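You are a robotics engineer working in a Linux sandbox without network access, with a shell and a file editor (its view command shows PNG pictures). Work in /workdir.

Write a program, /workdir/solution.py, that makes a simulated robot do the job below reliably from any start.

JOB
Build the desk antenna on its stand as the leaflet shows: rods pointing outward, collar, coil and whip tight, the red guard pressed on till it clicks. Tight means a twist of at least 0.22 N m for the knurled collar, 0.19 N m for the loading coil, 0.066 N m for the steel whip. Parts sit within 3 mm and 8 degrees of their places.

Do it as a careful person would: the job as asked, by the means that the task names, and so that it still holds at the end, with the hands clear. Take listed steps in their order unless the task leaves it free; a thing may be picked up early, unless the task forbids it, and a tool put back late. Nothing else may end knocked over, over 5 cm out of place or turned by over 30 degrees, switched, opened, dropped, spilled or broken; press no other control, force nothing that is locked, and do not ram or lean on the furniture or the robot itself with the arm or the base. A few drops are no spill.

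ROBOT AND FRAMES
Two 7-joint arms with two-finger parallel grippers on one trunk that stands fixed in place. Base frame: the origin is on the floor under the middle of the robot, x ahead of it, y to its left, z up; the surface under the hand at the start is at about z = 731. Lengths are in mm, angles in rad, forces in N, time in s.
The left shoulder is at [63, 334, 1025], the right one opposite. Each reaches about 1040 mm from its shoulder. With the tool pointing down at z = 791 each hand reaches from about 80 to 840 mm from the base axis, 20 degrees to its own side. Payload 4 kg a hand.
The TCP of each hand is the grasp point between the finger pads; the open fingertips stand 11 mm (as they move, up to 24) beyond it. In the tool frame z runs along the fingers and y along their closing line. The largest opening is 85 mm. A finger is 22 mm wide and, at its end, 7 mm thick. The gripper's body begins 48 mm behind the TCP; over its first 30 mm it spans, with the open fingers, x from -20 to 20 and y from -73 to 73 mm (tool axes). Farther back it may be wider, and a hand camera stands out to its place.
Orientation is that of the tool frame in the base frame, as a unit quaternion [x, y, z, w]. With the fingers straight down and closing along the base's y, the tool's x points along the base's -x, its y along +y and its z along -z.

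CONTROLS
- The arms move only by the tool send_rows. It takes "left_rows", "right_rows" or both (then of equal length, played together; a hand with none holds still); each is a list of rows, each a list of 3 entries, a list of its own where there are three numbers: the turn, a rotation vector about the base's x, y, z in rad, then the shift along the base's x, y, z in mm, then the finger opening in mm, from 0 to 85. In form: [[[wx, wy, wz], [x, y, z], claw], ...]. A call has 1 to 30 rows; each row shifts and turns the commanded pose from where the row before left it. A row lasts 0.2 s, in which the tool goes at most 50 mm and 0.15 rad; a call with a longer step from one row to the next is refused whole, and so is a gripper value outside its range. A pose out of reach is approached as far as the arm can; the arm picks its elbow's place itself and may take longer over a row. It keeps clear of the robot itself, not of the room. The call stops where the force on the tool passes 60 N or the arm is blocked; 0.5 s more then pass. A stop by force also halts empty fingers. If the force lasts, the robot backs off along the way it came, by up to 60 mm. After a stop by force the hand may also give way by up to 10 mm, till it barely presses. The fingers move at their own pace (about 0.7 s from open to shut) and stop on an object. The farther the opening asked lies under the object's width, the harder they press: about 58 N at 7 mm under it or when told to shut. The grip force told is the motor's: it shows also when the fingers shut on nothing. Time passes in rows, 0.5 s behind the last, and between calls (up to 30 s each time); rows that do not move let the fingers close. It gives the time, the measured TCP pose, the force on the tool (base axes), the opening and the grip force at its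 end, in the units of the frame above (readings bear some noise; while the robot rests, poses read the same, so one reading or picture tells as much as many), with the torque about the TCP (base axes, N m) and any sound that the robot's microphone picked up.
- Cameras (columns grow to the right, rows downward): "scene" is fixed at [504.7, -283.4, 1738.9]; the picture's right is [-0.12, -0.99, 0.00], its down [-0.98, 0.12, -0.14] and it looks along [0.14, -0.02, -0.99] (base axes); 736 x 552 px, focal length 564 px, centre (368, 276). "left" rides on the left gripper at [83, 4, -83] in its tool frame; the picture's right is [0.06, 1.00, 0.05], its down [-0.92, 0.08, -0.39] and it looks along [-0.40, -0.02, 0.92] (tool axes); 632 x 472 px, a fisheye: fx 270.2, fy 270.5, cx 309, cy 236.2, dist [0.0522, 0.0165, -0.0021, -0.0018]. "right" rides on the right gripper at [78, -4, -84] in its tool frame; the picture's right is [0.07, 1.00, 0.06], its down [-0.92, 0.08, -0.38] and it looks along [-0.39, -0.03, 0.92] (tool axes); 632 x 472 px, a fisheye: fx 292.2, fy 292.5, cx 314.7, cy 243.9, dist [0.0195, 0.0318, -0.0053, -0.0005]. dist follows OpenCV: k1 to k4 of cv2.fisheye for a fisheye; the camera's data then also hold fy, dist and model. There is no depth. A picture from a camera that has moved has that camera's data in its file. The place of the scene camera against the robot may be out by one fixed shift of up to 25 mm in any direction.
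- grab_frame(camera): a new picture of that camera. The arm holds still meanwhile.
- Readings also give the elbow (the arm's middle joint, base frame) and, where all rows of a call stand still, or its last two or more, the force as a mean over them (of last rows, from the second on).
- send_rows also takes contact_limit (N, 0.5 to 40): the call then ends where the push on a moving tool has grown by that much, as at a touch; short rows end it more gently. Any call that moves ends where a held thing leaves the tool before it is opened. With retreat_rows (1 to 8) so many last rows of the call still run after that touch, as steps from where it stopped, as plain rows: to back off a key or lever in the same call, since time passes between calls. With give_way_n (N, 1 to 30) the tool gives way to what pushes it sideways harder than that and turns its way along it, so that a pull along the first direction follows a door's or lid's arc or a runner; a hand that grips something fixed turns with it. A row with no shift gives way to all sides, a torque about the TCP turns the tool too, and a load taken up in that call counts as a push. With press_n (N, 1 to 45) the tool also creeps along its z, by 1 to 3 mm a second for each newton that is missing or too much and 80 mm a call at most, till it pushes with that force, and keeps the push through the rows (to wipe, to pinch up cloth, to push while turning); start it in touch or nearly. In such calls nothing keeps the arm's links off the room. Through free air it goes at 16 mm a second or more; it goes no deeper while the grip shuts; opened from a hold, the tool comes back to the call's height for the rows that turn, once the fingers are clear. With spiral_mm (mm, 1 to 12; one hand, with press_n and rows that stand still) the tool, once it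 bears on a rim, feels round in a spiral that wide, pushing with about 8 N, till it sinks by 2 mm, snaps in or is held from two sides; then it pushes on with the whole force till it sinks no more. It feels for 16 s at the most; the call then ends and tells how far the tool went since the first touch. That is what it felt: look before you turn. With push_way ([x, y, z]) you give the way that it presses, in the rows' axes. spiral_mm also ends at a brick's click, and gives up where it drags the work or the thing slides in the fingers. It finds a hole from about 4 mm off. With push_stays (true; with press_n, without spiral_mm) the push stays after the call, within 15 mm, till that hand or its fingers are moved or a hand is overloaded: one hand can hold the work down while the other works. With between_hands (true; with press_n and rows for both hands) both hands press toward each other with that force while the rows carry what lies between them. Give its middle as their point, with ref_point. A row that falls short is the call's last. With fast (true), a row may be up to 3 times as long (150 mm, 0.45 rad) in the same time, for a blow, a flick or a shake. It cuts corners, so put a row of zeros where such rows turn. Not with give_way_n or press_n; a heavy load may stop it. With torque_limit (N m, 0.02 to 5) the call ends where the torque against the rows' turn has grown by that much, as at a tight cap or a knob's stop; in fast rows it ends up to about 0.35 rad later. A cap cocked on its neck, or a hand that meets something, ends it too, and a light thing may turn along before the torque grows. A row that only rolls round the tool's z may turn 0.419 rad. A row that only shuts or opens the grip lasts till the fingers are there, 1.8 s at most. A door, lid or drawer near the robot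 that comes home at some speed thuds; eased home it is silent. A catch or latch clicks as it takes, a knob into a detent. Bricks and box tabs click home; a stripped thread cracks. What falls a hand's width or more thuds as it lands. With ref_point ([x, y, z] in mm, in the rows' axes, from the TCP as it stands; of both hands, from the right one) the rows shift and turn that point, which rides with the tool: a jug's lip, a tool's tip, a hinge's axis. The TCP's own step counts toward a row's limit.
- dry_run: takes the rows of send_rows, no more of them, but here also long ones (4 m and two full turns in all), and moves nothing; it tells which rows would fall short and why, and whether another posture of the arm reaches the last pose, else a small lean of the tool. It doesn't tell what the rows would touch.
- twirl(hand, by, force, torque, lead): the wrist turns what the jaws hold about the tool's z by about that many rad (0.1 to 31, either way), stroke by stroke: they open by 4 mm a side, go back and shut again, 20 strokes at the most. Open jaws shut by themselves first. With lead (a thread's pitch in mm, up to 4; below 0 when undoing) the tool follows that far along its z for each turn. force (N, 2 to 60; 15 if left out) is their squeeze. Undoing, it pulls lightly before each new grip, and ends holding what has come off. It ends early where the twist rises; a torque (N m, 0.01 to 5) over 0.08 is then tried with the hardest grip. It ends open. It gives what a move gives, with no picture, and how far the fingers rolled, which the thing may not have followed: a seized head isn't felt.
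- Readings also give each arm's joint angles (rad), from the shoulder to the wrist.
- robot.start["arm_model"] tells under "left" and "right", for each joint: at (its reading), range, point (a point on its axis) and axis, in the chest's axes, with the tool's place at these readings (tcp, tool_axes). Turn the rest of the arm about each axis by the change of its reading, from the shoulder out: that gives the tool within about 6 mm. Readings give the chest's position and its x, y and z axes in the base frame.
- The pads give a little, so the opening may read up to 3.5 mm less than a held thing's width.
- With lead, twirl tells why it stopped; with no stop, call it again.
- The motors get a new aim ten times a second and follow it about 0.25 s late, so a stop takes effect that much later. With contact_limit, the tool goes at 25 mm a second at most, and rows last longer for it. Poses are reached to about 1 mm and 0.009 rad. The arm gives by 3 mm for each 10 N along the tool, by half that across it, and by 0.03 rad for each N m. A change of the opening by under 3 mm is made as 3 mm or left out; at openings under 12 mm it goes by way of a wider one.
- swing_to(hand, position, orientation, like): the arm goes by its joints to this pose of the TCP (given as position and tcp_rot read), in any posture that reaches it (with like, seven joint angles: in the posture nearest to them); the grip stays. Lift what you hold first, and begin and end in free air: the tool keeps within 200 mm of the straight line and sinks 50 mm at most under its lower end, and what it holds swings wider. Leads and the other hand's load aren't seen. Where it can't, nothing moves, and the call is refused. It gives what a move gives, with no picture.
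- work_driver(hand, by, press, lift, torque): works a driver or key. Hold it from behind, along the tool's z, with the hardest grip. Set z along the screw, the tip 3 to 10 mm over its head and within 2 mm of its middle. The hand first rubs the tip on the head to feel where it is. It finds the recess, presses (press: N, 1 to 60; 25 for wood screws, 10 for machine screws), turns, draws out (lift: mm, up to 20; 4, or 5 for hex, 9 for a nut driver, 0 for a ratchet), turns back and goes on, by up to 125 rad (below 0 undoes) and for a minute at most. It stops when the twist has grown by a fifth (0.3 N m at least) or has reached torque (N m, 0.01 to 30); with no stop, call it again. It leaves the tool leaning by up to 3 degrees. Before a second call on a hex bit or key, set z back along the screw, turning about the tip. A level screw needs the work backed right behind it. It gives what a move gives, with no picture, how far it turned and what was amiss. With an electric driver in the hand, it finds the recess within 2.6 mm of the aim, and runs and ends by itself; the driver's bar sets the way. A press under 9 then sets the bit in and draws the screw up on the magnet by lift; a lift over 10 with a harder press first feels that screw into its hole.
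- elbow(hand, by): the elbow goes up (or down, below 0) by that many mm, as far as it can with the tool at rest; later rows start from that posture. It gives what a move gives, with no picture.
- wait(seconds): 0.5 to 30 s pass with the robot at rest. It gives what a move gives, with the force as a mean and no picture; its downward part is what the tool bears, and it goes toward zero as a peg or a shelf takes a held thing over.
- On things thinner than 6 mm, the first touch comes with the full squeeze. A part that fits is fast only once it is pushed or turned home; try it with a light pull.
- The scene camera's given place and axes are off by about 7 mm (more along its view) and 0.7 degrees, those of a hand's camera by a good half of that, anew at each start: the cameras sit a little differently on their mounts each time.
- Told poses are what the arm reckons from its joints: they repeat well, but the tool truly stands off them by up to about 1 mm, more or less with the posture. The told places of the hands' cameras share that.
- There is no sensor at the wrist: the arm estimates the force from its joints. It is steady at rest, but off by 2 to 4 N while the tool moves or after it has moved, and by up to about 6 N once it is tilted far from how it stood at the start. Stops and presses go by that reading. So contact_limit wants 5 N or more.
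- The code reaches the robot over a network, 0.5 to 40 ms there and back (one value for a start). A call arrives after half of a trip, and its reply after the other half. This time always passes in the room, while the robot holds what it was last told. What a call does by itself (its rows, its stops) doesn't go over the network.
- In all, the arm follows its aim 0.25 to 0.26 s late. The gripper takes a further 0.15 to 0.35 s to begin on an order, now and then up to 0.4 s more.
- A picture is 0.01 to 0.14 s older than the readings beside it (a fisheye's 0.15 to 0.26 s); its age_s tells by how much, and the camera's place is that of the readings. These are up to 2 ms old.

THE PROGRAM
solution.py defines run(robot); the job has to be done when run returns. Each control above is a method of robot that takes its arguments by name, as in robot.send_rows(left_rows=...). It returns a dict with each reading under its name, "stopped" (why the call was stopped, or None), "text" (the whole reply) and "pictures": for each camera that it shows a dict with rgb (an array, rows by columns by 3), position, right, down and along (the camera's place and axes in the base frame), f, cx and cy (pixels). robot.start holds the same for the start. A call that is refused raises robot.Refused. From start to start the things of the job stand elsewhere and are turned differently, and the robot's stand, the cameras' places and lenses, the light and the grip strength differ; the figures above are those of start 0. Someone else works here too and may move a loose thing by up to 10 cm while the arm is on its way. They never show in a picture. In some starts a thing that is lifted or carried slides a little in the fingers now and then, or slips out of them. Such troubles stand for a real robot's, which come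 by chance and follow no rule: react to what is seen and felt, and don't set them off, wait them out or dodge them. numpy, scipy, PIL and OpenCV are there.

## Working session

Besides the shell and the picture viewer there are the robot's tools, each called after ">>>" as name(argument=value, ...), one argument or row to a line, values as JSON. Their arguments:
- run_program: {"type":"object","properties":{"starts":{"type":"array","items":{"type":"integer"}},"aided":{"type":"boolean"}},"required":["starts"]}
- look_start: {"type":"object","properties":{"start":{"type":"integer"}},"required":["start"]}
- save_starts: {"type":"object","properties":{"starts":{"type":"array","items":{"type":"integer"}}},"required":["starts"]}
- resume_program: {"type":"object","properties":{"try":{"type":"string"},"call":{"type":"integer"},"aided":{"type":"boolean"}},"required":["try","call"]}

Start 0 reads:
clock: 0.0
left_position: [543.4, -14.9, 1068.0]
left_tcp_rot: [0.001, 1.0, -0.001, 0.001]
left_ft_force: [0.0, 0.0, 0.0]
left_wrist_torque: [0.0, 0.0, 0.0]
left_grip_width: 85.1
left_grip_force: 0.0
left_joint angles: [0.616, 0.733, -0.003, 0.71, 0.002, 1.696, 2.524]
left_elbow: [293.2, 171.9, 1337.0]
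right_position: [545.8, -468.8, 1013.3]
right_tcp_rot: [0.001, 1.0, -0.001, -0.001]
right_ft_force: [0.0, 0.0, 0.0]
right_wrist_torque: [0.0, 0.0, 0.0]
right_grip_width: 85.1
right_grip_force: 0.1
right_joint angles: [0.25, 0.611, 0.956, 1.333, -0.49, 1.442, -2.464]
right_elbow: [300.0, -276.9, 1366.1]
chest position: [0.0, -0.1, 1024.8]
chest axes: [[1.0, 0.0, 0.0], [0.0, 1.0, 0.0], [0.0, 0.0, 1.0]]
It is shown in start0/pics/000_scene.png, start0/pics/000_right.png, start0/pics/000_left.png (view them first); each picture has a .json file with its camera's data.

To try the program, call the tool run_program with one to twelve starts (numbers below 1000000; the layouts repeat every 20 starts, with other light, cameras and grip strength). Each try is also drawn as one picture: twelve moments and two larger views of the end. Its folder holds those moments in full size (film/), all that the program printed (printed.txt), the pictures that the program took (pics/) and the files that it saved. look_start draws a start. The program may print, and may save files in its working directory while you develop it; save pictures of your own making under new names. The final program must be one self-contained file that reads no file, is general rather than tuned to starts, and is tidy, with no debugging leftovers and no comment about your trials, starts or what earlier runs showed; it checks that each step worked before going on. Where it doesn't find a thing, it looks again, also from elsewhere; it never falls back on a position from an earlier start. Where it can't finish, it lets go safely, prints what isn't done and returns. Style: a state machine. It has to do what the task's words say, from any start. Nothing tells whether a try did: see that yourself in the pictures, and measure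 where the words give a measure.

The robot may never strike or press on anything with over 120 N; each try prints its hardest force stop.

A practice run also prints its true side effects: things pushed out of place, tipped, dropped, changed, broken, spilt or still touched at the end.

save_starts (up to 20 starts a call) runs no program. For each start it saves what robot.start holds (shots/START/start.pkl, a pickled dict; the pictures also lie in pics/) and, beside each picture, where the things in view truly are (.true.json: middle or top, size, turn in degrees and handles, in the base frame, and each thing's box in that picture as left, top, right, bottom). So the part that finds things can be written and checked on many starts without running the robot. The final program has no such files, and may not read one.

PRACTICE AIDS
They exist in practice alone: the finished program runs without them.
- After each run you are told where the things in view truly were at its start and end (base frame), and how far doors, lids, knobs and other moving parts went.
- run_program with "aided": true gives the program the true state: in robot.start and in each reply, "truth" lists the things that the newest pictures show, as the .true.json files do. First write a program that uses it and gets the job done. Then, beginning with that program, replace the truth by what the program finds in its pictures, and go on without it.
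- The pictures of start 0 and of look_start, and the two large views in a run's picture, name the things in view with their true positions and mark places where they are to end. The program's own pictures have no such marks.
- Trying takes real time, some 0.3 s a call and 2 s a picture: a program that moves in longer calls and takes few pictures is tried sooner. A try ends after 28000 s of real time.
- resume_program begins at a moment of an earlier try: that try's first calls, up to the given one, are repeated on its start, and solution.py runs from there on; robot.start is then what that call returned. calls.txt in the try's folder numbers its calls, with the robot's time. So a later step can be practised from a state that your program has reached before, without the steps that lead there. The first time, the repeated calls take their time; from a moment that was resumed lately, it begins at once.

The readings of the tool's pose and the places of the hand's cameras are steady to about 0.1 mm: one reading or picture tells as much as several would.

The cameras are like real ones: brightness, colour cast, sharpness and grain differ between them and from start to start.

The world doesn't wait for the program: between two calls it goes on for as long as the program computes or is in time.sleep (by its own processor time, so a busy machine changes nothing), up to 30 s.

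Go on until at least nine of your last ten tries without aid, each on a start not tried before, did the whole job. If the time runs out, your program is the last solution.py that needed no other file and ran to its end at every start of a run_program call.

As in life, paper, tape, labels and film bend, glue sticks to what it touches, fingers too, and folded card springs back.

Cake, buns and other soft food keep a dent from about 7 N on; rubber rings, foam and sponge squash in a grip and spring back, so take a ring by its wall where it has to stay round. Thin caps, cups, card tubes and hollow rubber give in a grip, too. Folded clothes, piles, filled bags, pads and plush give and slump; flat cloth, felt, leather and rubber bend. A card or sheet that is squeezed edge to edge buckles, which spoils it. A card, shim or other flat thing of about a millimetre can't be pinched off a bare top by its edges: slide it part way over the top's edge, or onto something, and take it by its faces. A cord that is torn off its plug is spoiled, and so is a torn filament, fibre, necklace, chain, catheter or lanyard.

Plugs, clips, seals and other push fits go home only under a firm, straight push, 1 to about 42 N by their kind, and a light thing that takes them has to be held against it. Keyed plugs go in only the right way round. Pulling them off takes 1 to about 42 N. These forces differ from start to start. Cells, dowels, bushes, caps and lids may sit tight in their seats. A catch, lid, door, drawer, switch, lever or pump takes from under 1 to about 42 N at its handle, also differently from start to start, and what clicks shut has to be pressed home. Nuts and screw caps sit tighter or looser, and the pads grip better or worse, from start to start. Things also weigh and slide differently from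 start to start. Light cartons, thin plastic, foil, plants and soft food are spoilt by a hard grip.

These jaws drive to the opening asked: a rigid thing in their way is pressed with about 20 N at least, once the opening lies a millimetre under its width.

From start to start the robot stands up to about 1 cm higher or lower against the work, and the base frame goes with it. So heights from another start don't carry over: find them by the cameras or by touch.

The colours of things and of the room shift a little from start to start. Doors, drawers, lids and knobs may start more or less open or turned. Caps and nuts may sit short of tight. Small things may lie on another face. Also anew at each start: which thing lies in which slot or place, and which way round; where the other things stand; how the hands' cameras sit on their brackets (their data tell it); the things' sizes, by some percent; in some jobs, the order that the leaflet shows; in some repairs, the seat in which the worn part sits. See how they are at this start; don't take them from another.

```bash
cd /workdir; ls -laR . | head -50; cat start0/pics/*.json; nproc; free -g; python3 -c "import cv2, scipy, numpy; print(cv2.__version__, scipy.__version__, numpy.__version__)"; pip list 2>/dev/null
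```

```text
.:
total 16
drwxr-xr-x  4 agent agent 4096 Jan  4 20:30 .
drwxr-xr-x 22 root  root  4096 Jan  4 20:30 ..
drwxr-xr-x  2 agent agent 4096 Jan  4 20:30 pics
drwxr-xr-x  3 agent agent 4096 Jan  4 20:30 start0

./pics:
total 8
drwxr-xr-x 2 agent agent 4096 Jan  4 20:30 .
drwxr-xr-x 4 agent agent 4096 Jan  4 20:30 ..

./start0:
total 12
drwxr-xr-x 3 agent agent 4096 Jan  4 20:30 .
drwxr-xr-x 4 agent agent 4096 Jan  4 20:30 ..
drwxr-xr-x 2 agent agent 4096 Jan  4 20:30 pics

./start0/pics:
total 1460
drwxr-xr-x 2 agent agent   4096 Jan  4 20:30 .
drwxr-xr-x 3 agent agent   4096 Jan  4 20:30 ..
-rw-r--r-- 1 agent agent    275 Jan  1  1970 000_left.json
-rw-r--r-- 1 agent agent 475746 Jan  1  1970 000_left.png
-rw-r--r-- 1 agent agent    276 Jan  1  1970 000_right.json
-rw-r--r-- 1 agent agent 400720 Jan  1  1970 000_right.png
-rw-r--r-- 1 agent agent    197 Jan  1  1970 000_scene.json
-rw-r--r-- 1 agent agent 591766 Jan  1  1970 000_scene.png
{"position": [460.1, -11.2, 1151.7], "right": [-0.0607, 0.9971, -0.0465], "down": [0.9158, 0.0743, 0.3948], "along": [0.3971, -0.0185, -0.9176], "f": 270.2, "cx": 309.0, "cy": 236.2, "fy": 270.5, "dist": [0.0522, 0.0165, -0.0021, -0.0018], "model": "fisheye", "age_s": 0.205}{"position": [468.8, -472.1, 1096.8], "right": [-0.0649, 0.9962, -0.0582], "down": [0.9208, 0.0823, 0.3811], "along": [0.3845, -0.0289, -0.9227], "f": 292.2, "cx": 314.7, "cy": 243.9, "fy": 292.5, "dist": [0.0195, 0.0318, -0.0053, -0.0005], "model": "fisheye", "age_s": 0.202}{"position": [504.7, -283.4, 1738.9], "right": [-0.1203, -0.9927, 0.0], "down": [-0.9826, 0.119, -0.1426], "along": [0.1416, -0.0172, -0.9898], "f": 564.1, "cx": 368.0, "cy": 276.0, "age_s": 0.033}2
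               total        used        free      shared  buff/cache   available
Mem:               3           0           3           0           0           3
Swap:              0           0           0
4.12.0 1.16.1 2.3.5
```

View /workdir/start0/pics/000_scene.png

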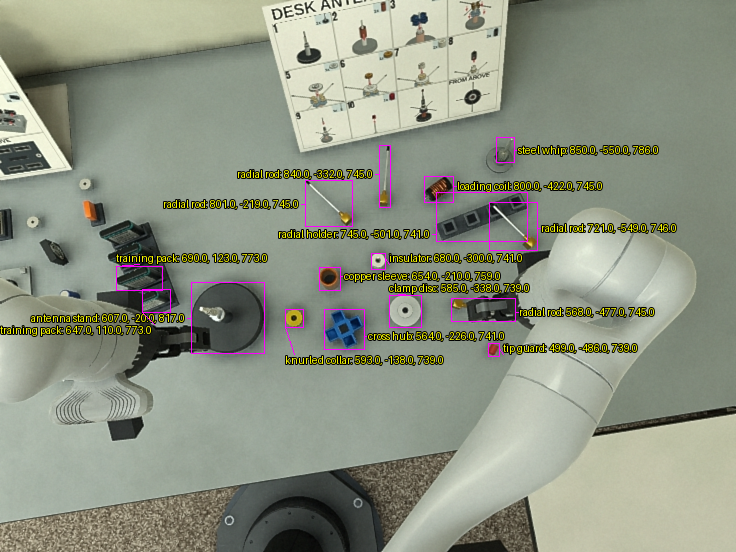

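View /workdir/start0/pics/000_right.png

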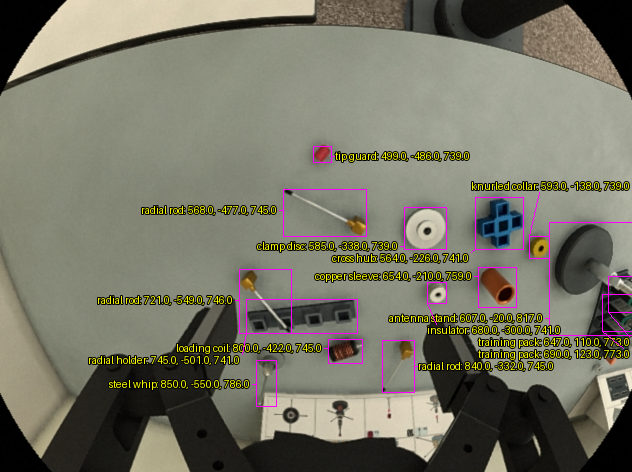

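View /workdir/start0/pics/000_left.png

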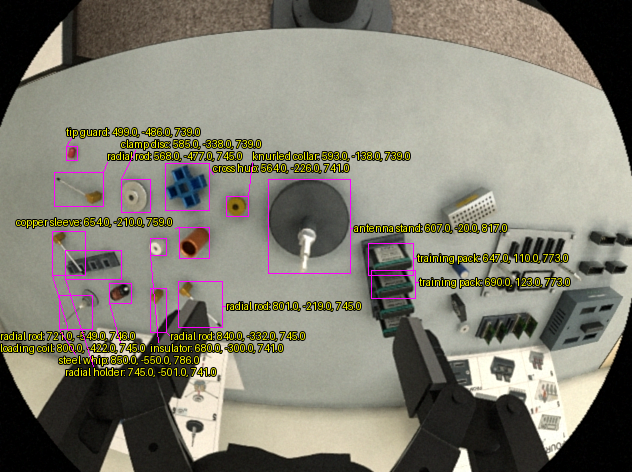

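>>> save_starts(
  starts=[0,1,2,3,4,5,6,7,8,9,10,11,12,13,14,15,16,17,18,19],
)

```text
shots/0: start.pkl, pics/000_scene.true.json, pics/000_right.true.json, pics/000_left.true.json
shots/1: start.pkl, pics/000_scene.true.json, pics/000_right.true.json, pics/000_left.true.json
shots/2: start.pkl, pics/000_scene.true.json, pics/000_right.true.json, pics/000_left.true.json
shots/3: start.pkl, pics/000_scene.true.json, pics/000_right.true.json, pics/000_left.true.json
shots/4: start.pkl, pics/000_scene.true.json, pics/000_right.true.json, pics/000_left.true.json
shots/5: start.pkl, pics/000_scene.true.json, pics/000_right.true.json, pics/000_left.true.json
shots/6: start.pkl, pics/000_scene.true.json, pics/000_right.true.json, pics/000_left.true.json
shots/7: start.pkl, pics/000_scene.true.json, pics/000_right.true.json, pics/000_left.true.json
shots/8: start.pkl, pics/000_scene.true.json, pics/000_right.true.json, pics/000_left.true.json
shots/9: start.pkl, pics/000_scene.true.json, pics/000_right.true.json, pics/000_left.true.json
shots/10: start.pkl, pics/000_scene.true.json, pics/000_right.true.json, pics/000_left.true.json
shots/11: start.pkl, pics/000_scene.true.json, pics/000_right.true.json, pics/000_left.true.json
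shots/12: start.pkl, pics/000_scene.true.json, pics/000_right.true.json, pics/000_left.true.json
shots/13: start.pkl, pics/000_scene.true.json, pics/000_right.true.json, pics/000_left.true.json
shots/14: start.pkl, pics/000_scene.true.json, pics/000_right.true.json, pics/000_left.true.json
shots/15: start.pkl, pics/000_scene.true.json, pics/000_right.true.json, pics/000_left.true.json
shots/16: start.pkl, pics/000_scene.true.json, pics/000_right.true.json, pics/000_left.true.json
shots/17: start.pkl, pics/000_scene.true.json, pics/000_right.true.json, pics/000_left.true.json
shots/18: start.pkl, pics/000_scene.true.json, pics/000_right.true.json, pics/000_left.true.json
shots/19: start.pkl, pics/000_scene.true.json, pics/000_right.true.json, pics/000_left.true.json
```

```bash
cd /workdir; ls -R shots | head -30; cat shots/0/pics/*scene*.true.json
```

```text
shots:
0
1
10
11
12
13
14
15
16
17
18
19
2
3
4
5
6
7
8
9

shots/0:
pics
start.pkl

shots/0/pics:
000_left.json
000_left.png
000_left.true.json
{"time_s": 0.0, "things": [{"name": "antenna stand", "centre": [607.0, -20.0, 817.0], "size": [127.0, 127.0, 171.0], "yaw": 160.0, "tilt": 0, "foot_top_z": [731.0, 902.0], "box": [191, 282, 264, 353]}, {"name": "copper sleeve", "centre": [654.0, -210.0, 759.0], "size": [33.0, 33.0, 55.0], "yaw": 145.0, "tilt": 0, "foot_top_z": [731.0, 786.0], "box": [319, 267, 340, 290]}, {"name": "cross hub", "centre": [564.0, -226.0, 741.0], "size": [68.0, 68.0, 19.0], "yaw": -71.0, "tilt": 0, "foot_top_z": [731.0, 750.0], "box": [324, 309, 364, 349]}, {"name": "radial rod", "centre": [721.0, -549.0, 746.0], "size": [111.0, 15.0, 28.0], "yaw": 38.0, "tilt": 1, "foot_top_z": [731.0, 760.0], "box": [489, 202, 537, 250]}, {"name": "radial rod", "centre": [801.0, -219.0, 745.0], "size": [111.0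, 15.0, 28.0], "yaw": 40.0, "tilt": 0, "foot_top_z": [731.0, 759.0], "box": [305, 180, 352, 226]}, {"name": "radial rod", "centre": [568.0, -477.0, 745.0], "size": [111.0, 15.0, 28.0], "yaw": -113.0, "tilt": 0, "foot_top_z": [731.0, 759.0], "box": [451, 298, 515, 321]}, {"name": "radial rod", "centre": [840.0, -332.0, 745.0], "size": [111.0, 15.0, 28.0], "yaw": -11.0, "tilt": 0, "foot_top_z": [731.0, 759.0], "box": [379, 145, 390, 207]}, {"name": "clamp disc", "centre": [585.0, -338.0, 739.0], "size": [57.0, 57.0, 15.0], "yaw": -58.0, "tilt": 0, "foot_top_z": [731.0, 746.0], "box": [389, 295, 421, 327]}, {"name": "insulator", "centre": [680.0, -300.0, 741.0], "size": [25.0, 25.0, 19.0], "yaw": -42.0, "tilt": 0, "foot_top_z": [731.0, 750.0], "box": [371, 253, 385, 269]}, {"name": "knurled collar", "centre": [593.0, -138.0, 739.0], "size": [32.0, 32.0, 15.0], "yaw": 111.0, "tilt": 0, "foot_top_z": [731.0, 746.0], "box": [285, 309, 303, 327]}, {"name": "loading coil", "centre": [800.0, -422.0, 745.0], "size": [28.0, 28.0, 54.0], "yaw": 120.0, "tilt": 90, "foot_top_z": [731.0, 759.0], "box": [424, 176, 453, 202]}, {"name": "steel whip", "centre": [850.0, -550.0, 786.0], "size": [17.0, 17.0, 97.0], "yaw": 113.0, "tilt": 0, "foot_top_z": [738.0, 835.0], "box": [496, 137, 514, 162]}, {"name": "tip guard", "centre": [499.0, -486.0, 739.0], "size": [15.0, 15.0, 19.0], "yaw": 145.0, "tilt": 90, "foot_top_z": [731.0, 746.0], "box": [488, 343, 499, 356]}, {"name": "training pack", "centre": [647.0, 110.0, 773.0], "size": [57.0, 14.0, 71.0], "yaw": -73.0, "tilt": 0, "foot_top_z": [737.0, 809.0], "box": [142, 289, 170, 312]}, {"name": "radial holder", "centre": [745.0, -501.0, 741.0], "size": [171.0, 33.0, 20.0], "yaw": -75.0, "tilt": 0, "foot_top_z": [731.0, 752.0], "box": [436, 192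, 527, 241]}, {"name": "training pack", "centre": [690.0, 123.0, 773.0], "size": [57.0, 14.0, 71.0], "yaw": -73.0, "tilt": 0, "foot_top_z": [737.0, 809.0], "box": [116, 266, 162, 290]}]}
```

```bash
cd /workdir; cat > showtrue.py <<'E'
import json,sys,glob
for s in map(int,sys.argv[1:]):
    seen={}
    for c in ['scene','left','right']:
        for t in json.load(open(f'shots/{s}/pics/000_{c}.true.json'))['things']:
            seen[(t['name'],tuple(t['centre']))]=t
    print('--',s)
    for k in sorted(seen):
        t=seen[k]
        ex={a:b for a,b in t.items() if a not in('name','centre','size','yaw','tilt','foot_top_z','box')}
        print(' ',t['name'][:14].ljust(14),*[int(v) for v in t['centre']],'|',*[int(v) for v in t['size']],'| y',int(t['yaw']),'t',t['tilt'],'|',*[int(v) for v in t['foot_top_z']],ex or '')
E
python3 showtrue.py 1 2 3 4
python3 - <<'E'
import pickle
d=pickle.load(open('/workdir/shots/0/start.pkl','rb'))
for k,v in d.items():
    if k=='pictures':
        for c in v: print(c,{a:(b if a!='rgb' else b.shape) for a,b in v[c].items()})
    else: print(k,repr(v))
E
```

```text
-- 1
  antenna stand  686 -423 828 | 129 129 173 | y 10 t 0 | 741 914 
  clamp disc     690 -851 749 | 58 58 15 | y -104 t 0 | 741 756 
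  copper sleeve  545 -357 769 | 33 33 56 | y -114 t 0 | 741 797 
  cross hub      454 -204 751 | 69 69 19 | y 26 t 0 | 741 761 
  insulator      808 -226 751 | 26 26 19 | y -4 t 0 | 741 761 
  knurled collar 640 -236 749 | 32 32 15 | y 142 t 0 | 741 756 
  loading coil   557 -189 755 | 28 28 55 | y 160 t 90 | 741 769 
  radial rod     411 -672 755 | 113 15 28 | y 24 t 0 | 741 770 
  radial rod     474 -885 755 | 113 15 28 | y -117 t 0 | 741 769 
  radial rod     577 -766 755 | 113 15 28 | y -81 t 0 | 741 769 
  radial rod     597 -560 755 | 113 15 28 | y 115 t 0 | 741 769 
  steel whip     678 -731 797 | 17 17 99 | y -169 t 0 | 748 847 
  tip guard      447 -395 749 | 15 15 19 | y -149 t 90 | 741 756 
  training pack  590 -13 781 | 55 14 69 | y -119 t 0 | 747 816 
  training pack  628 -34 781 | 55 14 69 | y -119 t 0 | 747 816 
  training pack  665 -54 781 | 55 14 69 | y -119 t 0 | 747 816 
-- 2
  antenna stand  497 -319 806 | 113 113 152 | y 178 t 0 | 730 882 
  clamp disc     449 -93 737 | 51 51 13 | y -161 t 0 | 730 743 
  copper sleeve  466 -523 755 | 29 29 49 | y 121 t 0 | 730 779 
  cross hub      782 -212 739 | 60 60 17 | y -100 t 0 | 730 747 
  insulator      777 -31 739 | 23 23 17 | y -16 t 0 | 730 747 
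  knurled collar 554 -122 737 | 28 28 13 | y -38 t 0 | 730 743 
  loading coil   483 -189 742 | 24 24 48 | y 50 t 90 | 730 755 
  radial holder  524 -556 739 | 152 29 18 | y -93 t 0 | 730 748 
  radial rod     603 -500 742 | 99 13 24 | y -171 t 0 | 730 755 
  radial rod     650 -596 742 | 99 13 24 | y 46 t 0 | 730 755 
  radial rod     743 -574 742 | 99 13 24 | y -87 t 0 | 730 755 
  radial rod     744 -337 742 | 99 13 24 | y -139 t 0 | 730 755 
  steel whip     812 -543 779 | 15 15 87 | y 62 t 0 | 736 822 
  tip guard      698 -533 737 | 13 13 17 | y 86 t 90 | 730 743 
  training pack  597 91 773 | 60 15 74 | y -112 t 0 | 736 811 
  training pack  640 74 773 | 60 15 74 | y -112 t 0 | 736 811 
-- 3
  antenna stand  658 -255 820 | 115 115 154 | y -179 t 0 | 743 897 
  clamp disc     368 -67 750 | 52 52 13 | y 147 t 0 | 743 756 
  copper sleeve  690 -416 768 | 30 30 50 | y -163 t 0 | 743 793 
  cross hub      446 -309 752 | 61 61 17 | y 127 t 0 | 743 760 
  insulator      737 71 752 | 23 23 17 | y 84 t 0 | 743 760 
  knurled collar 685 -2 750 | 29 29 13 | y 169 t 0 | 743 756 
  loading coil   777 -152 756 | 25 25 49 | y -171 t 90 | 743 768 
  radial holder  595 -478 752 | 154 30 18 | y 85 t 180 | 743 761 
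  radial rod     510 -131 756 | 100 13 25 | y -176 t 0 | 743 768 
  radial rod     591 -644 756 | 100 13 25 | y -73 t 0 | 743 768 
  radial rod     747 -631 756 | 100 13 25 | y 160 t 0 | 743 768 
  radial rod     799 -368 756 | 100 13 25 | y 8 t 0 | 743 768 
  steel whip     768 -568 793 | 15 15 88 | y -152 t 0 | 749 837 
  tip guard      506 -244 750 | 13 13 17 | y 168 t 90 | 743 756 
  training pack  556 120 786 | 59 15 73 | y -72 t 0 | 749 822 
  training pack  600 134 786 | 59 15 73 | y -72 t 0 | 749 822 
-- 4
  antenna stand  740 -297 811 | 122 122 164 | y 104 t 0 | 729 893 
  clamp disc     759 -83 736 | 55 55 14 | y -117 t 0 | 729 743 
  copper sleeve  641 -141 756 | 32 32 53 | y 176 t 0 | 729 782 
  cross hub      485 -155 738 | 65 65 18 | y -79 t 0 | 729 747 
  insulator      852 -408 738 | 24 24 18 | y -72 t 0 | 729 747 
  knurled collar 550 -182 736 | 31 31 14 | y -36 t 0 | 729 743 
  loading coil   645 36 742 | 27 27 52 | y 161 t 90 | 729 756 
  radial holder  659 -491 739 | 164 32 19 | y -123 t 180 | 729 748 
  radial rod     399 -432 742 | 107 14 27 | y -154 t 0 | 729 756 
  radial rod     467 -331 742 | 107 14 27 | y 106 t 0 | 729 756 
  radial rod     589 -301 742 | 107 14 27 | y 107 t 0 | 729 756 
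  radial rod     702 -219 742 | 107 14 27 | y -168 t 0 | 729 756 
  steel whip     707 -605 782 | 16 16 94 | y -87 t 0 | 735 829 
  tip guard      762 -443 736 | 14 14 18 | y 123 t 90 | 729 743 
  training pack  560 118 774 | 62 16 78 | y -73 t 0 | 735 813 
  training pack  607 131 774 | 62 16 78 | y -73 t 0 | 735 813 
stopped None
text 'clock: 0.0\nleft_position: [543.4, -14.9, 1068.0]\nleft_tcp_rot: [0.001, 1.0, -0.001, 0.001]\nleft_ft_force: [0.0, 0.0, 0.0]\nleft_wrist_torque: [0.0, 0.0, 0.0]\nleft_grip_width: 85.1\nleft_grip_force: 0.0\nleft_joint angles: [0.616, 0.733, -0.003, 0.71, 0.002, 1.696, 2.524]\nleft_elbow: [293.2, 171.9, 1337.0]\nright_position: [545.8, -468.8, 1013.3]\nright_tcp_rot: [0.001, 1.0, -0.001, -0.001]\nright_ft_force: [0.0, 0.0, 0.0]\nright_wrist_torque: [0.0, 0.0, 0.0]\nright_grip_width: 85.1\nright_grip_force: 0.1\nright_joint angles: [0.25, 0.611, 0.956, 1.333, -0.49, 1.442, -2.464]\nright_elbow: [300.0, -276.9, 1366.1]\nchest position: [0.0, -0.1, 1024.8]\nchest axes: [[1.0, 0.0, 0.0], [0.0, 1.0, 0.0], [0.0, 0.0, 1.0]]'
clock 0.0
left_position [543.4, -14.9, 1068.0]
left_tcp_rot [0.001, 1.0, -0.001, 0.001]
left_ft_force [0.0, 0.0, 0.0]
left_wrist_torque [0.0, 0.0, 0.0]
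left_grip_width 85.1
left_grip_force 0.0
left_joint angles [0.616, 0.733, -0.003, 0.71, 0.002, 1.696, 2.524]
left_elbow [293.2, 171.9, 1337.0]
right_position [545.8, -468.8, 1013.3]
right_tcp_rot [0.001, 1.0, -0.001, -0.001]
right_ft_force [0.0, 0.0, 0.0]
right_wrist_torque [0.0, 0.0, 0.0]
right_grip_width 85.1
right_grip_force 0.1
right_joint angles [0.25, 0.611, 0.956, 1.333, -0.49, 1.442, -2.464]
right_elbow [300.0, -276.9, 1366.1]
chest position [0.0, -0.1, 1024.8]
chest axes [[1.0, 0.0, 0.0], [0.0, 1.0, 0.0], [0.0, 0.0, 1.0]]
scene {'position': array([ 504.7, -283.4, 1738.9]), 'right': array([-0.1203, -0.9927,  0.    ]), 'down': array([-0.9826,  0.119 , -0.1426]), 'along': array([ 0.1416, -0.0172, -0.9898]), 'f': 564.1, 'cx': 368.0, 'cy': 276.0, 'age_s': 0.033, 'rgb': (552, 736, 3)}
right {'position': array([ 468.8, -472.1, 1096.8]), 'right': array([-0.0649,  0.9962, -0.0582]), 'down': array([0.9208, 0.0823, 0.3811]), 'along': array([ 0.3845, -0.0289, -0.9227]), 'f': 292.2, 'cx': 314.7, 'cy': 243.9, 'fy': 292.5, 'dist': array([ 0.0195,  0.0318, -0.0053, -0.0005]), 'model': 'fisheye', 'age_s': 0.202, 'rgb': (472, 632, 3)}
left {'position': array([ 460.1,  -11.2, 1151.7]), 'right': array([-0.0607,  0.9971, -0.0465]), 'down': array([0.9158, 0.0743, 0.3948]), 'along': array([ 0.3971, -0.0185, -0.9176]), 'f': 270.2, 'cx': 309.0, 'cy': 236.2, 'fy': 270.5, 'dist': array([ 0.0522,  0.0165, -0.0021, -0.0018]), 'model': 'fisheye', 'age_s': 0.205, 'rgb': (472, 632, 3)}
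arm_model {'left': {'at': [0.61645, 0.73339, -0.00367, 0.70948, 0.00209, 1.69663, 2.5241], 'range': [[-3.05433, 3.05433], [-2.19911, 2.19911], [-3.05433, 3.05433], [0.03491, 2.53073], [-3.05433, 3.05433], [-2.04204, 2.04204], [-3.05433, 3.05433]], 'point': [[60.0, 330.0, -128.4], [63.1, 334.4, 0.0], [181.7, 258.2, 156.3], [292.9, 171.6, 312.6], [457.6, 46.4, 339.2], [543.1, -14.7, 352.7], [543.2, -15.1, 185.3]], 'axis': [[0.0, 0.0, -1.0], [0.5782, 0.8159, 0.0], [0.5461, -0.387, 0.7429], [0.5804, 0.8143, -0.0024], [0.8079, -0.5754, 0.1276], [0.5802, 0.8145, -0.0004], [0.0014, -0.0015, -1.0]], 'slides': [False, False, False, False, False, False, False], 'tcp': [543.4, -15.3, 43.2], 'tool_axes': [[-1.0, 0.0014, -0.0014], [0.0014, 1.0, -0.0015], [0.0014, -0.0015, -1.0]]}, 'right': {'at': [0.24906, 0.61156, 0.95609, 1.33308, -0.48991, 1.44112, -2.46406], 'range': [[-3.05433, 3.05433], [-2.19911, 2.19911], [-3.05433, 3.05433], [0.03491, 2.53073], [-3.05433, 3.05433], [-2.04204, 2.04204], [-3.05433, 3.05433]], 'point': [[60.0, -330.0, -128.4], [61.3, -335.2, 0.0], [180.0, -311.6, 172.3], [300.2, -277.2, 341.5], [464.3, -402.5, 311.6], [546.1, -468.3, 298.0], [546.0, -468.6, 130.5]], 'axis': [[0.0, 0.0, 1.0], [-0.2466, 0.9691, 0.0], [-0.5564, -0.1416, -0.8188], [0.5061, 0.7238, -0.4691], [-0.7715, 0.623, 0.129], [0.628, 0.7782, -0.0028], [0.0015, 0.0024, 1.0]], 'slides': [False, False, False, False, False, False, False], 'tcp': [545.7, -468.9, -11.5], 'tool_axes': [[-1.0, 0.0015, 0.0015], [0.0015, 1.0, -0.0024], [-0.0015, -0.0024, -1.0]]}}
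```

```bash
cd /workdir; mkdir -p v; python3 - <<'E'
from PIL import Image
for k in range(1):
    W=Image.new('RGB',(736*2,552*2))
    for i in range(4):
        W.paste(Image.open(f'shots/{k*4+i+1}/pics/000_scene.png'),(736*(i%2),552*(i//2)))
    W.save(f'v/m{k}.png')
Image.open('shots/0/pics/000_scene.png').crop((250,0,530,170)).resize((1400,850),Image.LANCZOS).save('v/leaf.png')
E
```

```text
(no output)
```

View /workdir/v/m0.png

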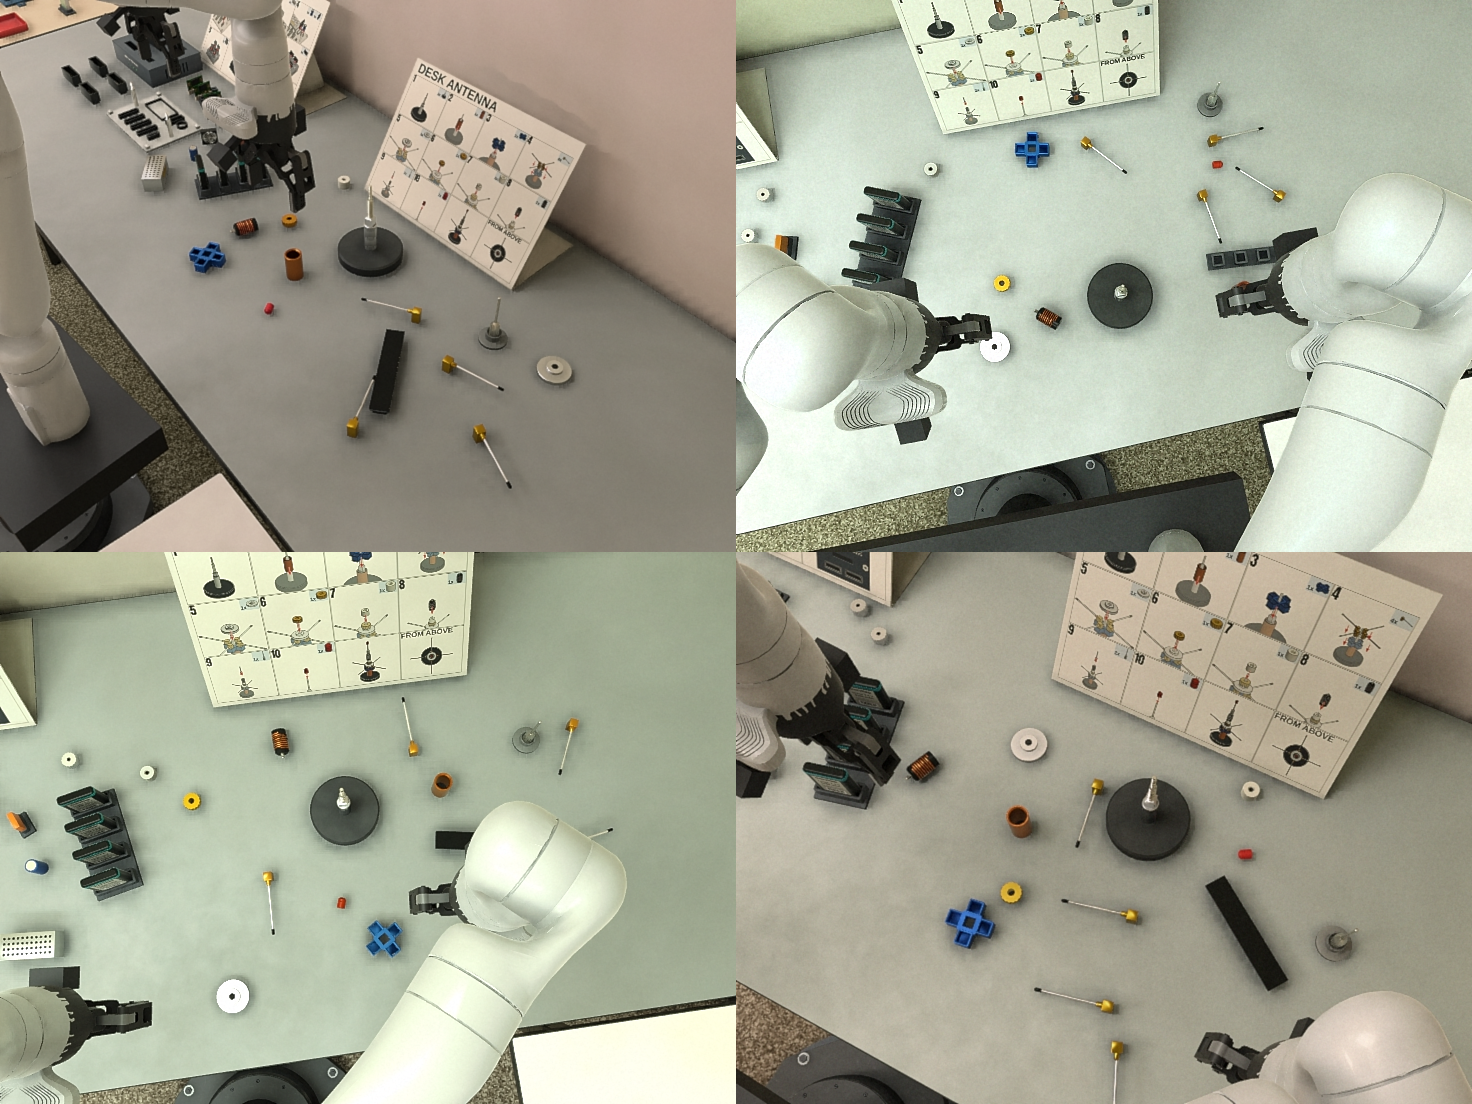

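```bash
cd /workdir; python3 - <<'E'
import json
from collections import defaultdict
D=defaultdict(list)
for s in range(20):
    seen={}
    for c in ['scene','left','right']:
        for t in json.load(open(f'shots/{s}/pics/000_{c}.true.json'))['things']:
            seen[(t['name'],tuple(t['centre']))]=t
    for k,t in seen.items(): D[t['name']].append((s,t))
for n,l in D.items():
    if n=='training pack': continue
    print(n,len(l))
    print('  '+' '.join(f"{s}:({t['centre'][0]:.0f},{t['centre'][1]:.0f})t{t['tilt']}"+(f"h{t['size'][2]:.0f}z{t['foot_top_z'][0]:.0f}" if n=='antenna stand' else '') for s,t in l))
import pickle
for s in range(20):
    d=pickle.load(open(f'shots/{s}/start.pkl','rb'))
    p=d['pictures']
    print(s,d['left_position'],d['right_position'],d['chest position'][2],p['scene']['position'],p['scene']['f'],p['left']['f'],p['right']['f'],p['right']['rgb'].shape)
E
python3 - <<'E'
from PIL import Image
for k,ss in enumerate([[5,6,7,8,9,10],[11,12,13,14,15,16],[17,18,19]]):
    W=Image.new('RGB',(736*3,552*2))
    for i,s in enumerate(ss):
        W.paste(Image.open(f'/workdir/shots/{s}/pics/000_scene.png'),(736*(i%3),552*(i//3)))
    W.save(f'/workdir/v/m{k+1}.png')
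E
```

```text
antenna stand 20
  0:(607,-20)t0h171z731 1:(686,-423)t0h173z741 2:(497,-319)t0h152z730 3:(658,-255)t0h154z743 4:(740,-297)t0h164z729 5:(674,-459)t0h152z740 6:(562,-307)t0h156z742 7:(734,-236)t0h151z745 8:(710,-550)t0h149z742 9:(463,-427)t0h154z737 10:(464,-380)t0h160z737 11:(679,-483)t0h172z741 12:(602,-389)t0h158z735 13:(482,-269)t0h155z737 14:(656,-274)t0h157z726 15:(676,-398)t0h166z740 16:(616,-303)t0h172z744 17:(667,-349)t0h158z743 18:(733,-341)t0h167z745 19:(701,-430)t0h162z738
copper sleeve 20
  0:(654,-210)t0 1:(545,-357)t0 2:(466,-523)t0 3:(690,-416)t0 4:(641,-141)t0 5:(537,-391)t0 6:(644,29)t0 7:(714,-86)t0 8:(662,-346)t0 9:(629,-102)t0 10:(428,-472)t0 11:(494,-519)t0 12:(470,-255)t0 13:(626,-388)t0 14:(819,-246)t0 15:(695,-274)t0 16:(398,-403)t0 17:(530,-193)t0 18:(443,-452)t0 19:(445,-571)t0
cross hub 20
  0:(564,-226)t0 1:(454,-204)t0 2:(782,-212)t0 3:(446,-309)t0 4:(485,-155)t0 5:(674,-252)t0 6:(434,-276)t0 7:(819,-83)t0 8:(695,-183)t0 9:(479,-183)t0 10:(581,-433)t0 11:(624,-173)t0 12:(731,-177)t0 13:(688,-526)t0 14:(448,-236)t0 15:(606,-185)t0 16:(434,-70)t0 17:(529,-350)t0 18:(455,-361)t0 19:(473,-150)t0
radial rod 80
  0:(721,-549)t1 0:(801,-219)t0 0:(568,-477)t0 0:(840,-332)t0 1:(577,-766)t0 1:(411,-672)t0 1:(474,-885)t0 1:(597,-560)t0 2:(603,-500)t0 2:(743,-574)t0 2:(650,-596)t0 2:(744,-337)t0 3:(510,-131)t0 3:(747,-631)t0 3:(591,-644)t0 3:(799,-368)t0 4:(589,-301)t0 4:(702,-219)t0 4:(399,-432)t0 4:(467,-331)t0 5:(549,-236)t0 5:(459,-459)t0 5:(673,-712)t0 5:(335,-704)t0 6:(669,-410)t0 6:(492,-412)t0 6:(713,-405)t0 6:(617,-568)t0 7:(592,-143)t0 7:(596,-232)t0 7:(513,-545)t0 7:(700,-512)t0 8:(516,-693)t0 8:(578,-453)t0 8:(354,-603)t0 8:(448,-383)t0 9:(335,-585)t0 9:(673,-303)t0 9:(696,-709)t0 9:(452,-582)t0 10:(683,-310)t0 10:(628,-548)t0 10:(711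,-425)t0 10:(515,-725)t0 11:(498,-281)t0 11:(343,-717)t0 11:(299,-566)t0 11:(651,-686)t0 12:(767,-402)t0 12:(515,-575)t1 12:(386,-352)t0 12:(588,-749)t0 13:(466,-545)t0 13:(507,-460)t0 13:(498,-620)t0 13:(520,-781)t0 14:(728,-690)t0 14:(718,-499)t0 14:(551,-388)t0 14:(421,-589)t0 15:(373,-367)t0 15:(570,-421)t0 15:(765,-553)t0 15:(575,-506)t0 16:(596,-434)t0 16:(361,-459)t0 16:(594,-763)t0 16:(688,-536)t0 17:(336,-323)t0 17:(436,-401)t0 17:(575,-499)t0 17:(336,-625)t0 18:(528,-705)t0 18:(577,-448)t0 18:(731,-558)t0 18:(554,-563)t1 19:(392,-384)t0 19:(704,-225)t0 19:(587,-815)t0 19:(535,-460)t0
clamp disc 20
  0:(585,-338)t0 1:(690,-851)t0 2:(449,-93)t0 3:(368,-67)t0 4:(759,-83)t0 5:(417,-140)t0 6:(665,-128)t0 7:(566,-338)t0 8:(495,-216)t0 9:(601,-544)t0 10:(440,-37)t0 11:(682,-308)t0 12:(511,-141)t0 13:(707,-456)t0 14:(709,-61)t0 15:(837,-408)t0 16:(656,-63)t0 17:(505,-112)t0 18:(781,-189)t0 19:(585,-197)t0
insulator 20
  0:(680,-300)t0 1:(808,-226)t0 2:(777,-31)t0 3:(737,71)t0 4:(852,-408)t0 5:(743,-157)t0 6:(556,-160)t0 7:(786,-340)t0 8:(576,-363)t0 9:(631,-373)t0 10:(501,-211)t0 11:(573,-297)t0 12:(551,-249)t0 13:(623,-220)t0 14:(650,-415)t0 15:(707,-125)t0 16:(652,-179)t0 17:(663,-117)t0 18:(571,-354)t0 19:(600,-353)t0
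knurled collar 20
  0:(593,-138)t0 1:(640,-236)t0 2:(554,-122)t0 3:(685,-2)t0 4:(550,-182)t0 5:(536,-162)t0 6:(375,-116)t0 7:(555,-104)t0 8:(530,-153)t0 9:(674,-172)t0 10:(543,-195)t0 11:(722,-379)t0 12:(746,-115)t0 13:(629,-159)t0 14:(609,-95)t0 15:(781,-336)t0 16:(479,-172)t0 17:(794,-132)t0 18:(652,-596)t0 19:(807,-208)t0
loading coil 20
  0:(800,-422)t90 1:(557,-189)t90 2:(483,-189)t90 3:(777,-152)t90 4:(645,36)t90 5:(738,-336)t90 6:(701,-267)t90 7:(490,-80)t90 8:(511,-387)t90 9:(701,-522)t90 10:(687,-196)t90 11:(603,-385)t90 12:(701,-622)t90 13:(761,-327)t90 14:(604,-169)t90 15:(708,-222)t90 16:(745,-332)t90 17:(715,-198)t90 18:(503,-65)t90 19:(861,-167)t90
steel whip 20
  0:(850,-550)t0 1:(678,-731)t0 2:(812,-543)t0 3:(768,-568)t0 4:(707,-605)t0 5:(741,-593)t0 6:(744,-552)t0 7:(790,-542)t0 8:(689,-729)t0 9:(596,-677)t0 10:(601,-654)t0 11:(576,-754)t0 12:(752,-598)t0 13:(658,-748)t0 14:(834,-574)t0 15:(783,-723)t0 16:(576,-634)t0 17:(594,-650)t0 18:(728,-656)t0 19:(624,-585)t0
tip guard 20
  0:(499,-486)t90 1:(447,-395)t90 2:(698,-533)t90 3:(506,-244)t90 4:(762,-443)t90 5:(528,-324)t90 6:(438,-470)t90 7:(388,-359)t90 8:(685,-428)t90 9:(597,-243)t90 10:(586,-360)t90 11:(728,-655)t90 12:(680,-126)t90 13:(316,-497)t90 14:(565,-8)t90 15:(493,-533)t90 16:(421,-309)t90 17:(697,-580)t90 18:(592,-246)t90 19:(632,-717)t90
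radial holder 14
  0:(745,-501)t0 2:(524,-556)t0 3:(595,-478)t180 4:(659,-491)t180 8:(468,-634)t0 9:(524,-653)t0 10:(483,-607)t180 11:(515,-693)t180 12:(544,-584)t0 14:(561,-569)t0 15:(582,-652)t0 16:(487,-539)t0 17:(530,-589)t0 18:(550,-578)t0
power supply 7
  8:(536,155)t0 9:(596,102)t0 10:(482,181)t0 12:(514,159)t0 14:(551,245)t0 15:(533,159)t0 18:(577,133)t0
capacitor 1
  15:(637,80)t0
0 [543.4, -14.9, 1068.0] [545.8, -468.8, 1013.3] 1024.8 [ 504.7 -283.4 1738.9] 564.1 270.2 292.2 (472, 632, 3)
1 [542.7, -19.9, 1068.2] [423.2, -486.8, 1084.3] 1024.9 [  -89.7 -1174.2  1743.8] 758.3 264.1 290.8 (472, 632, 3)
2 [451.2, -87.5, 1086.4] [431.1, -473.6, 1084.1] 1024.9 [ 422.6 -268.2 1739.2] 583.3 294.3 293.6 (472, 632, 3)
3 [375.0, 21.8, 1049.5] [479.7, -404.2, 1046.2] 1024.6 [ 419.9 -279.3 1776.4] 638.1 281.1 292.3 (472, 632, 3)
4 [541.9, -39.0, 1065.2] [468.0, -549.0, 1013.0] 1024.8 [ 396.7 -422.1 1703.1] 710.3 273.6 277.5 (472, 632, 3)
5 [542.8, -19.2, 1061.0] [393.0, -596.1, 1042.5] 1024.7 [ 348.  -163.1 1774.1] 597.2 278.1 273.8 (472, 632, 3)
6 [451.6, -85.4, 1078.4] [414.4, -560.6, 1099.0] 1024.6 [ 402.9 -338.8 1756.5] 640.2 268.7 297.7 (472, 632, 3)
7 [541.9, 36.2, 1085.3] [442.5, -386.1, 1063.4] 1024.8 [ 401.5 -191.3 1756.4] 549.6 307.2 285.5 (472, 632, 3)
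8 [372.8, -51.1, 999.9] [446.6, -600.7, 1015.8] 1024.9 [ 400.6 -373.6 1727.4] 560.7 304.9 273.5 (472, 632, 3)
9 [373.9, -41.0, 1021.0] [427.4, -459.0, 1061.2] 1024.9 [ 240.  -257.2 2120. ] 758.3 266.1 267.4 (472, 632, 3)
10 [372.7, -50.7, 1002.4] [419.9, -501.7, 1084.2] 1024.8 [ 370.5 -202.7 1738. ] 627.8 300.5 278.9 (472, 632, 3)
11 [375.8, -19.1, 1017.6] [413.8, -559.4, 1099.1] 1024.7 [ 430.1 -114.  1727. ] 684.4 283.5 253.3 (472, 632, 3)
12 [375.0, -32.2, 1086.1] [368.3, -549.7, 1084.6] 1024.8 [ 293.8 -296.6 1752.6] 758.3 285.1 295.9 (472, 632, 3)
13 [450.9, -87.4, 1039.0] [414.5, -470.6, 1081.2] 1024.8 [ 412.6 -182.1 1689.7] 508.7 284.8 289.2 (472, 632, 3)
14 [375.9, -14.8, 1015.1] [381.3, -572.6, 994.5] 1024.7 [ 445.   -81.3 1753.7] 553.1 265.9 284.0 (472, 632, 3)
15 [376.1, -1.2, 1018.5] [449.2, -474.7, 1061.3] 1024.9 [ 440.1  -36.6 1739.1] 676.1 289.9 278.1 (472, 632, 3)
16 [373.6, -46.5, 1017.6] [431.8, -454.9, 1099.3] 1024.8 [ 142.8 -921.5 1546.1] 696.3 289.6 275.6 (472, 632, 3)
17 [452.9, -79.7, 1097.6] [437.1, -523.1, 1095.4] 1024.9 [ 324.9 -208.7 1763.9] 572.5 270.7 302.6 (472, 632, 3)
18 [375.5, -22.6, 1051.3] [435.1, -460.5, 1057.2] 1024.8 [ 388.3 -448.3 1762.5] 652.9 295.9 294.3 (472, 632, 3)
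19 [451.7, -83.8, 1073.1] [403.9, -485.8, 1095.6] 1024.9 [ 369.  -124.3 1768.4] 667.1 302.8 277.7 (472, 632, 3)
```

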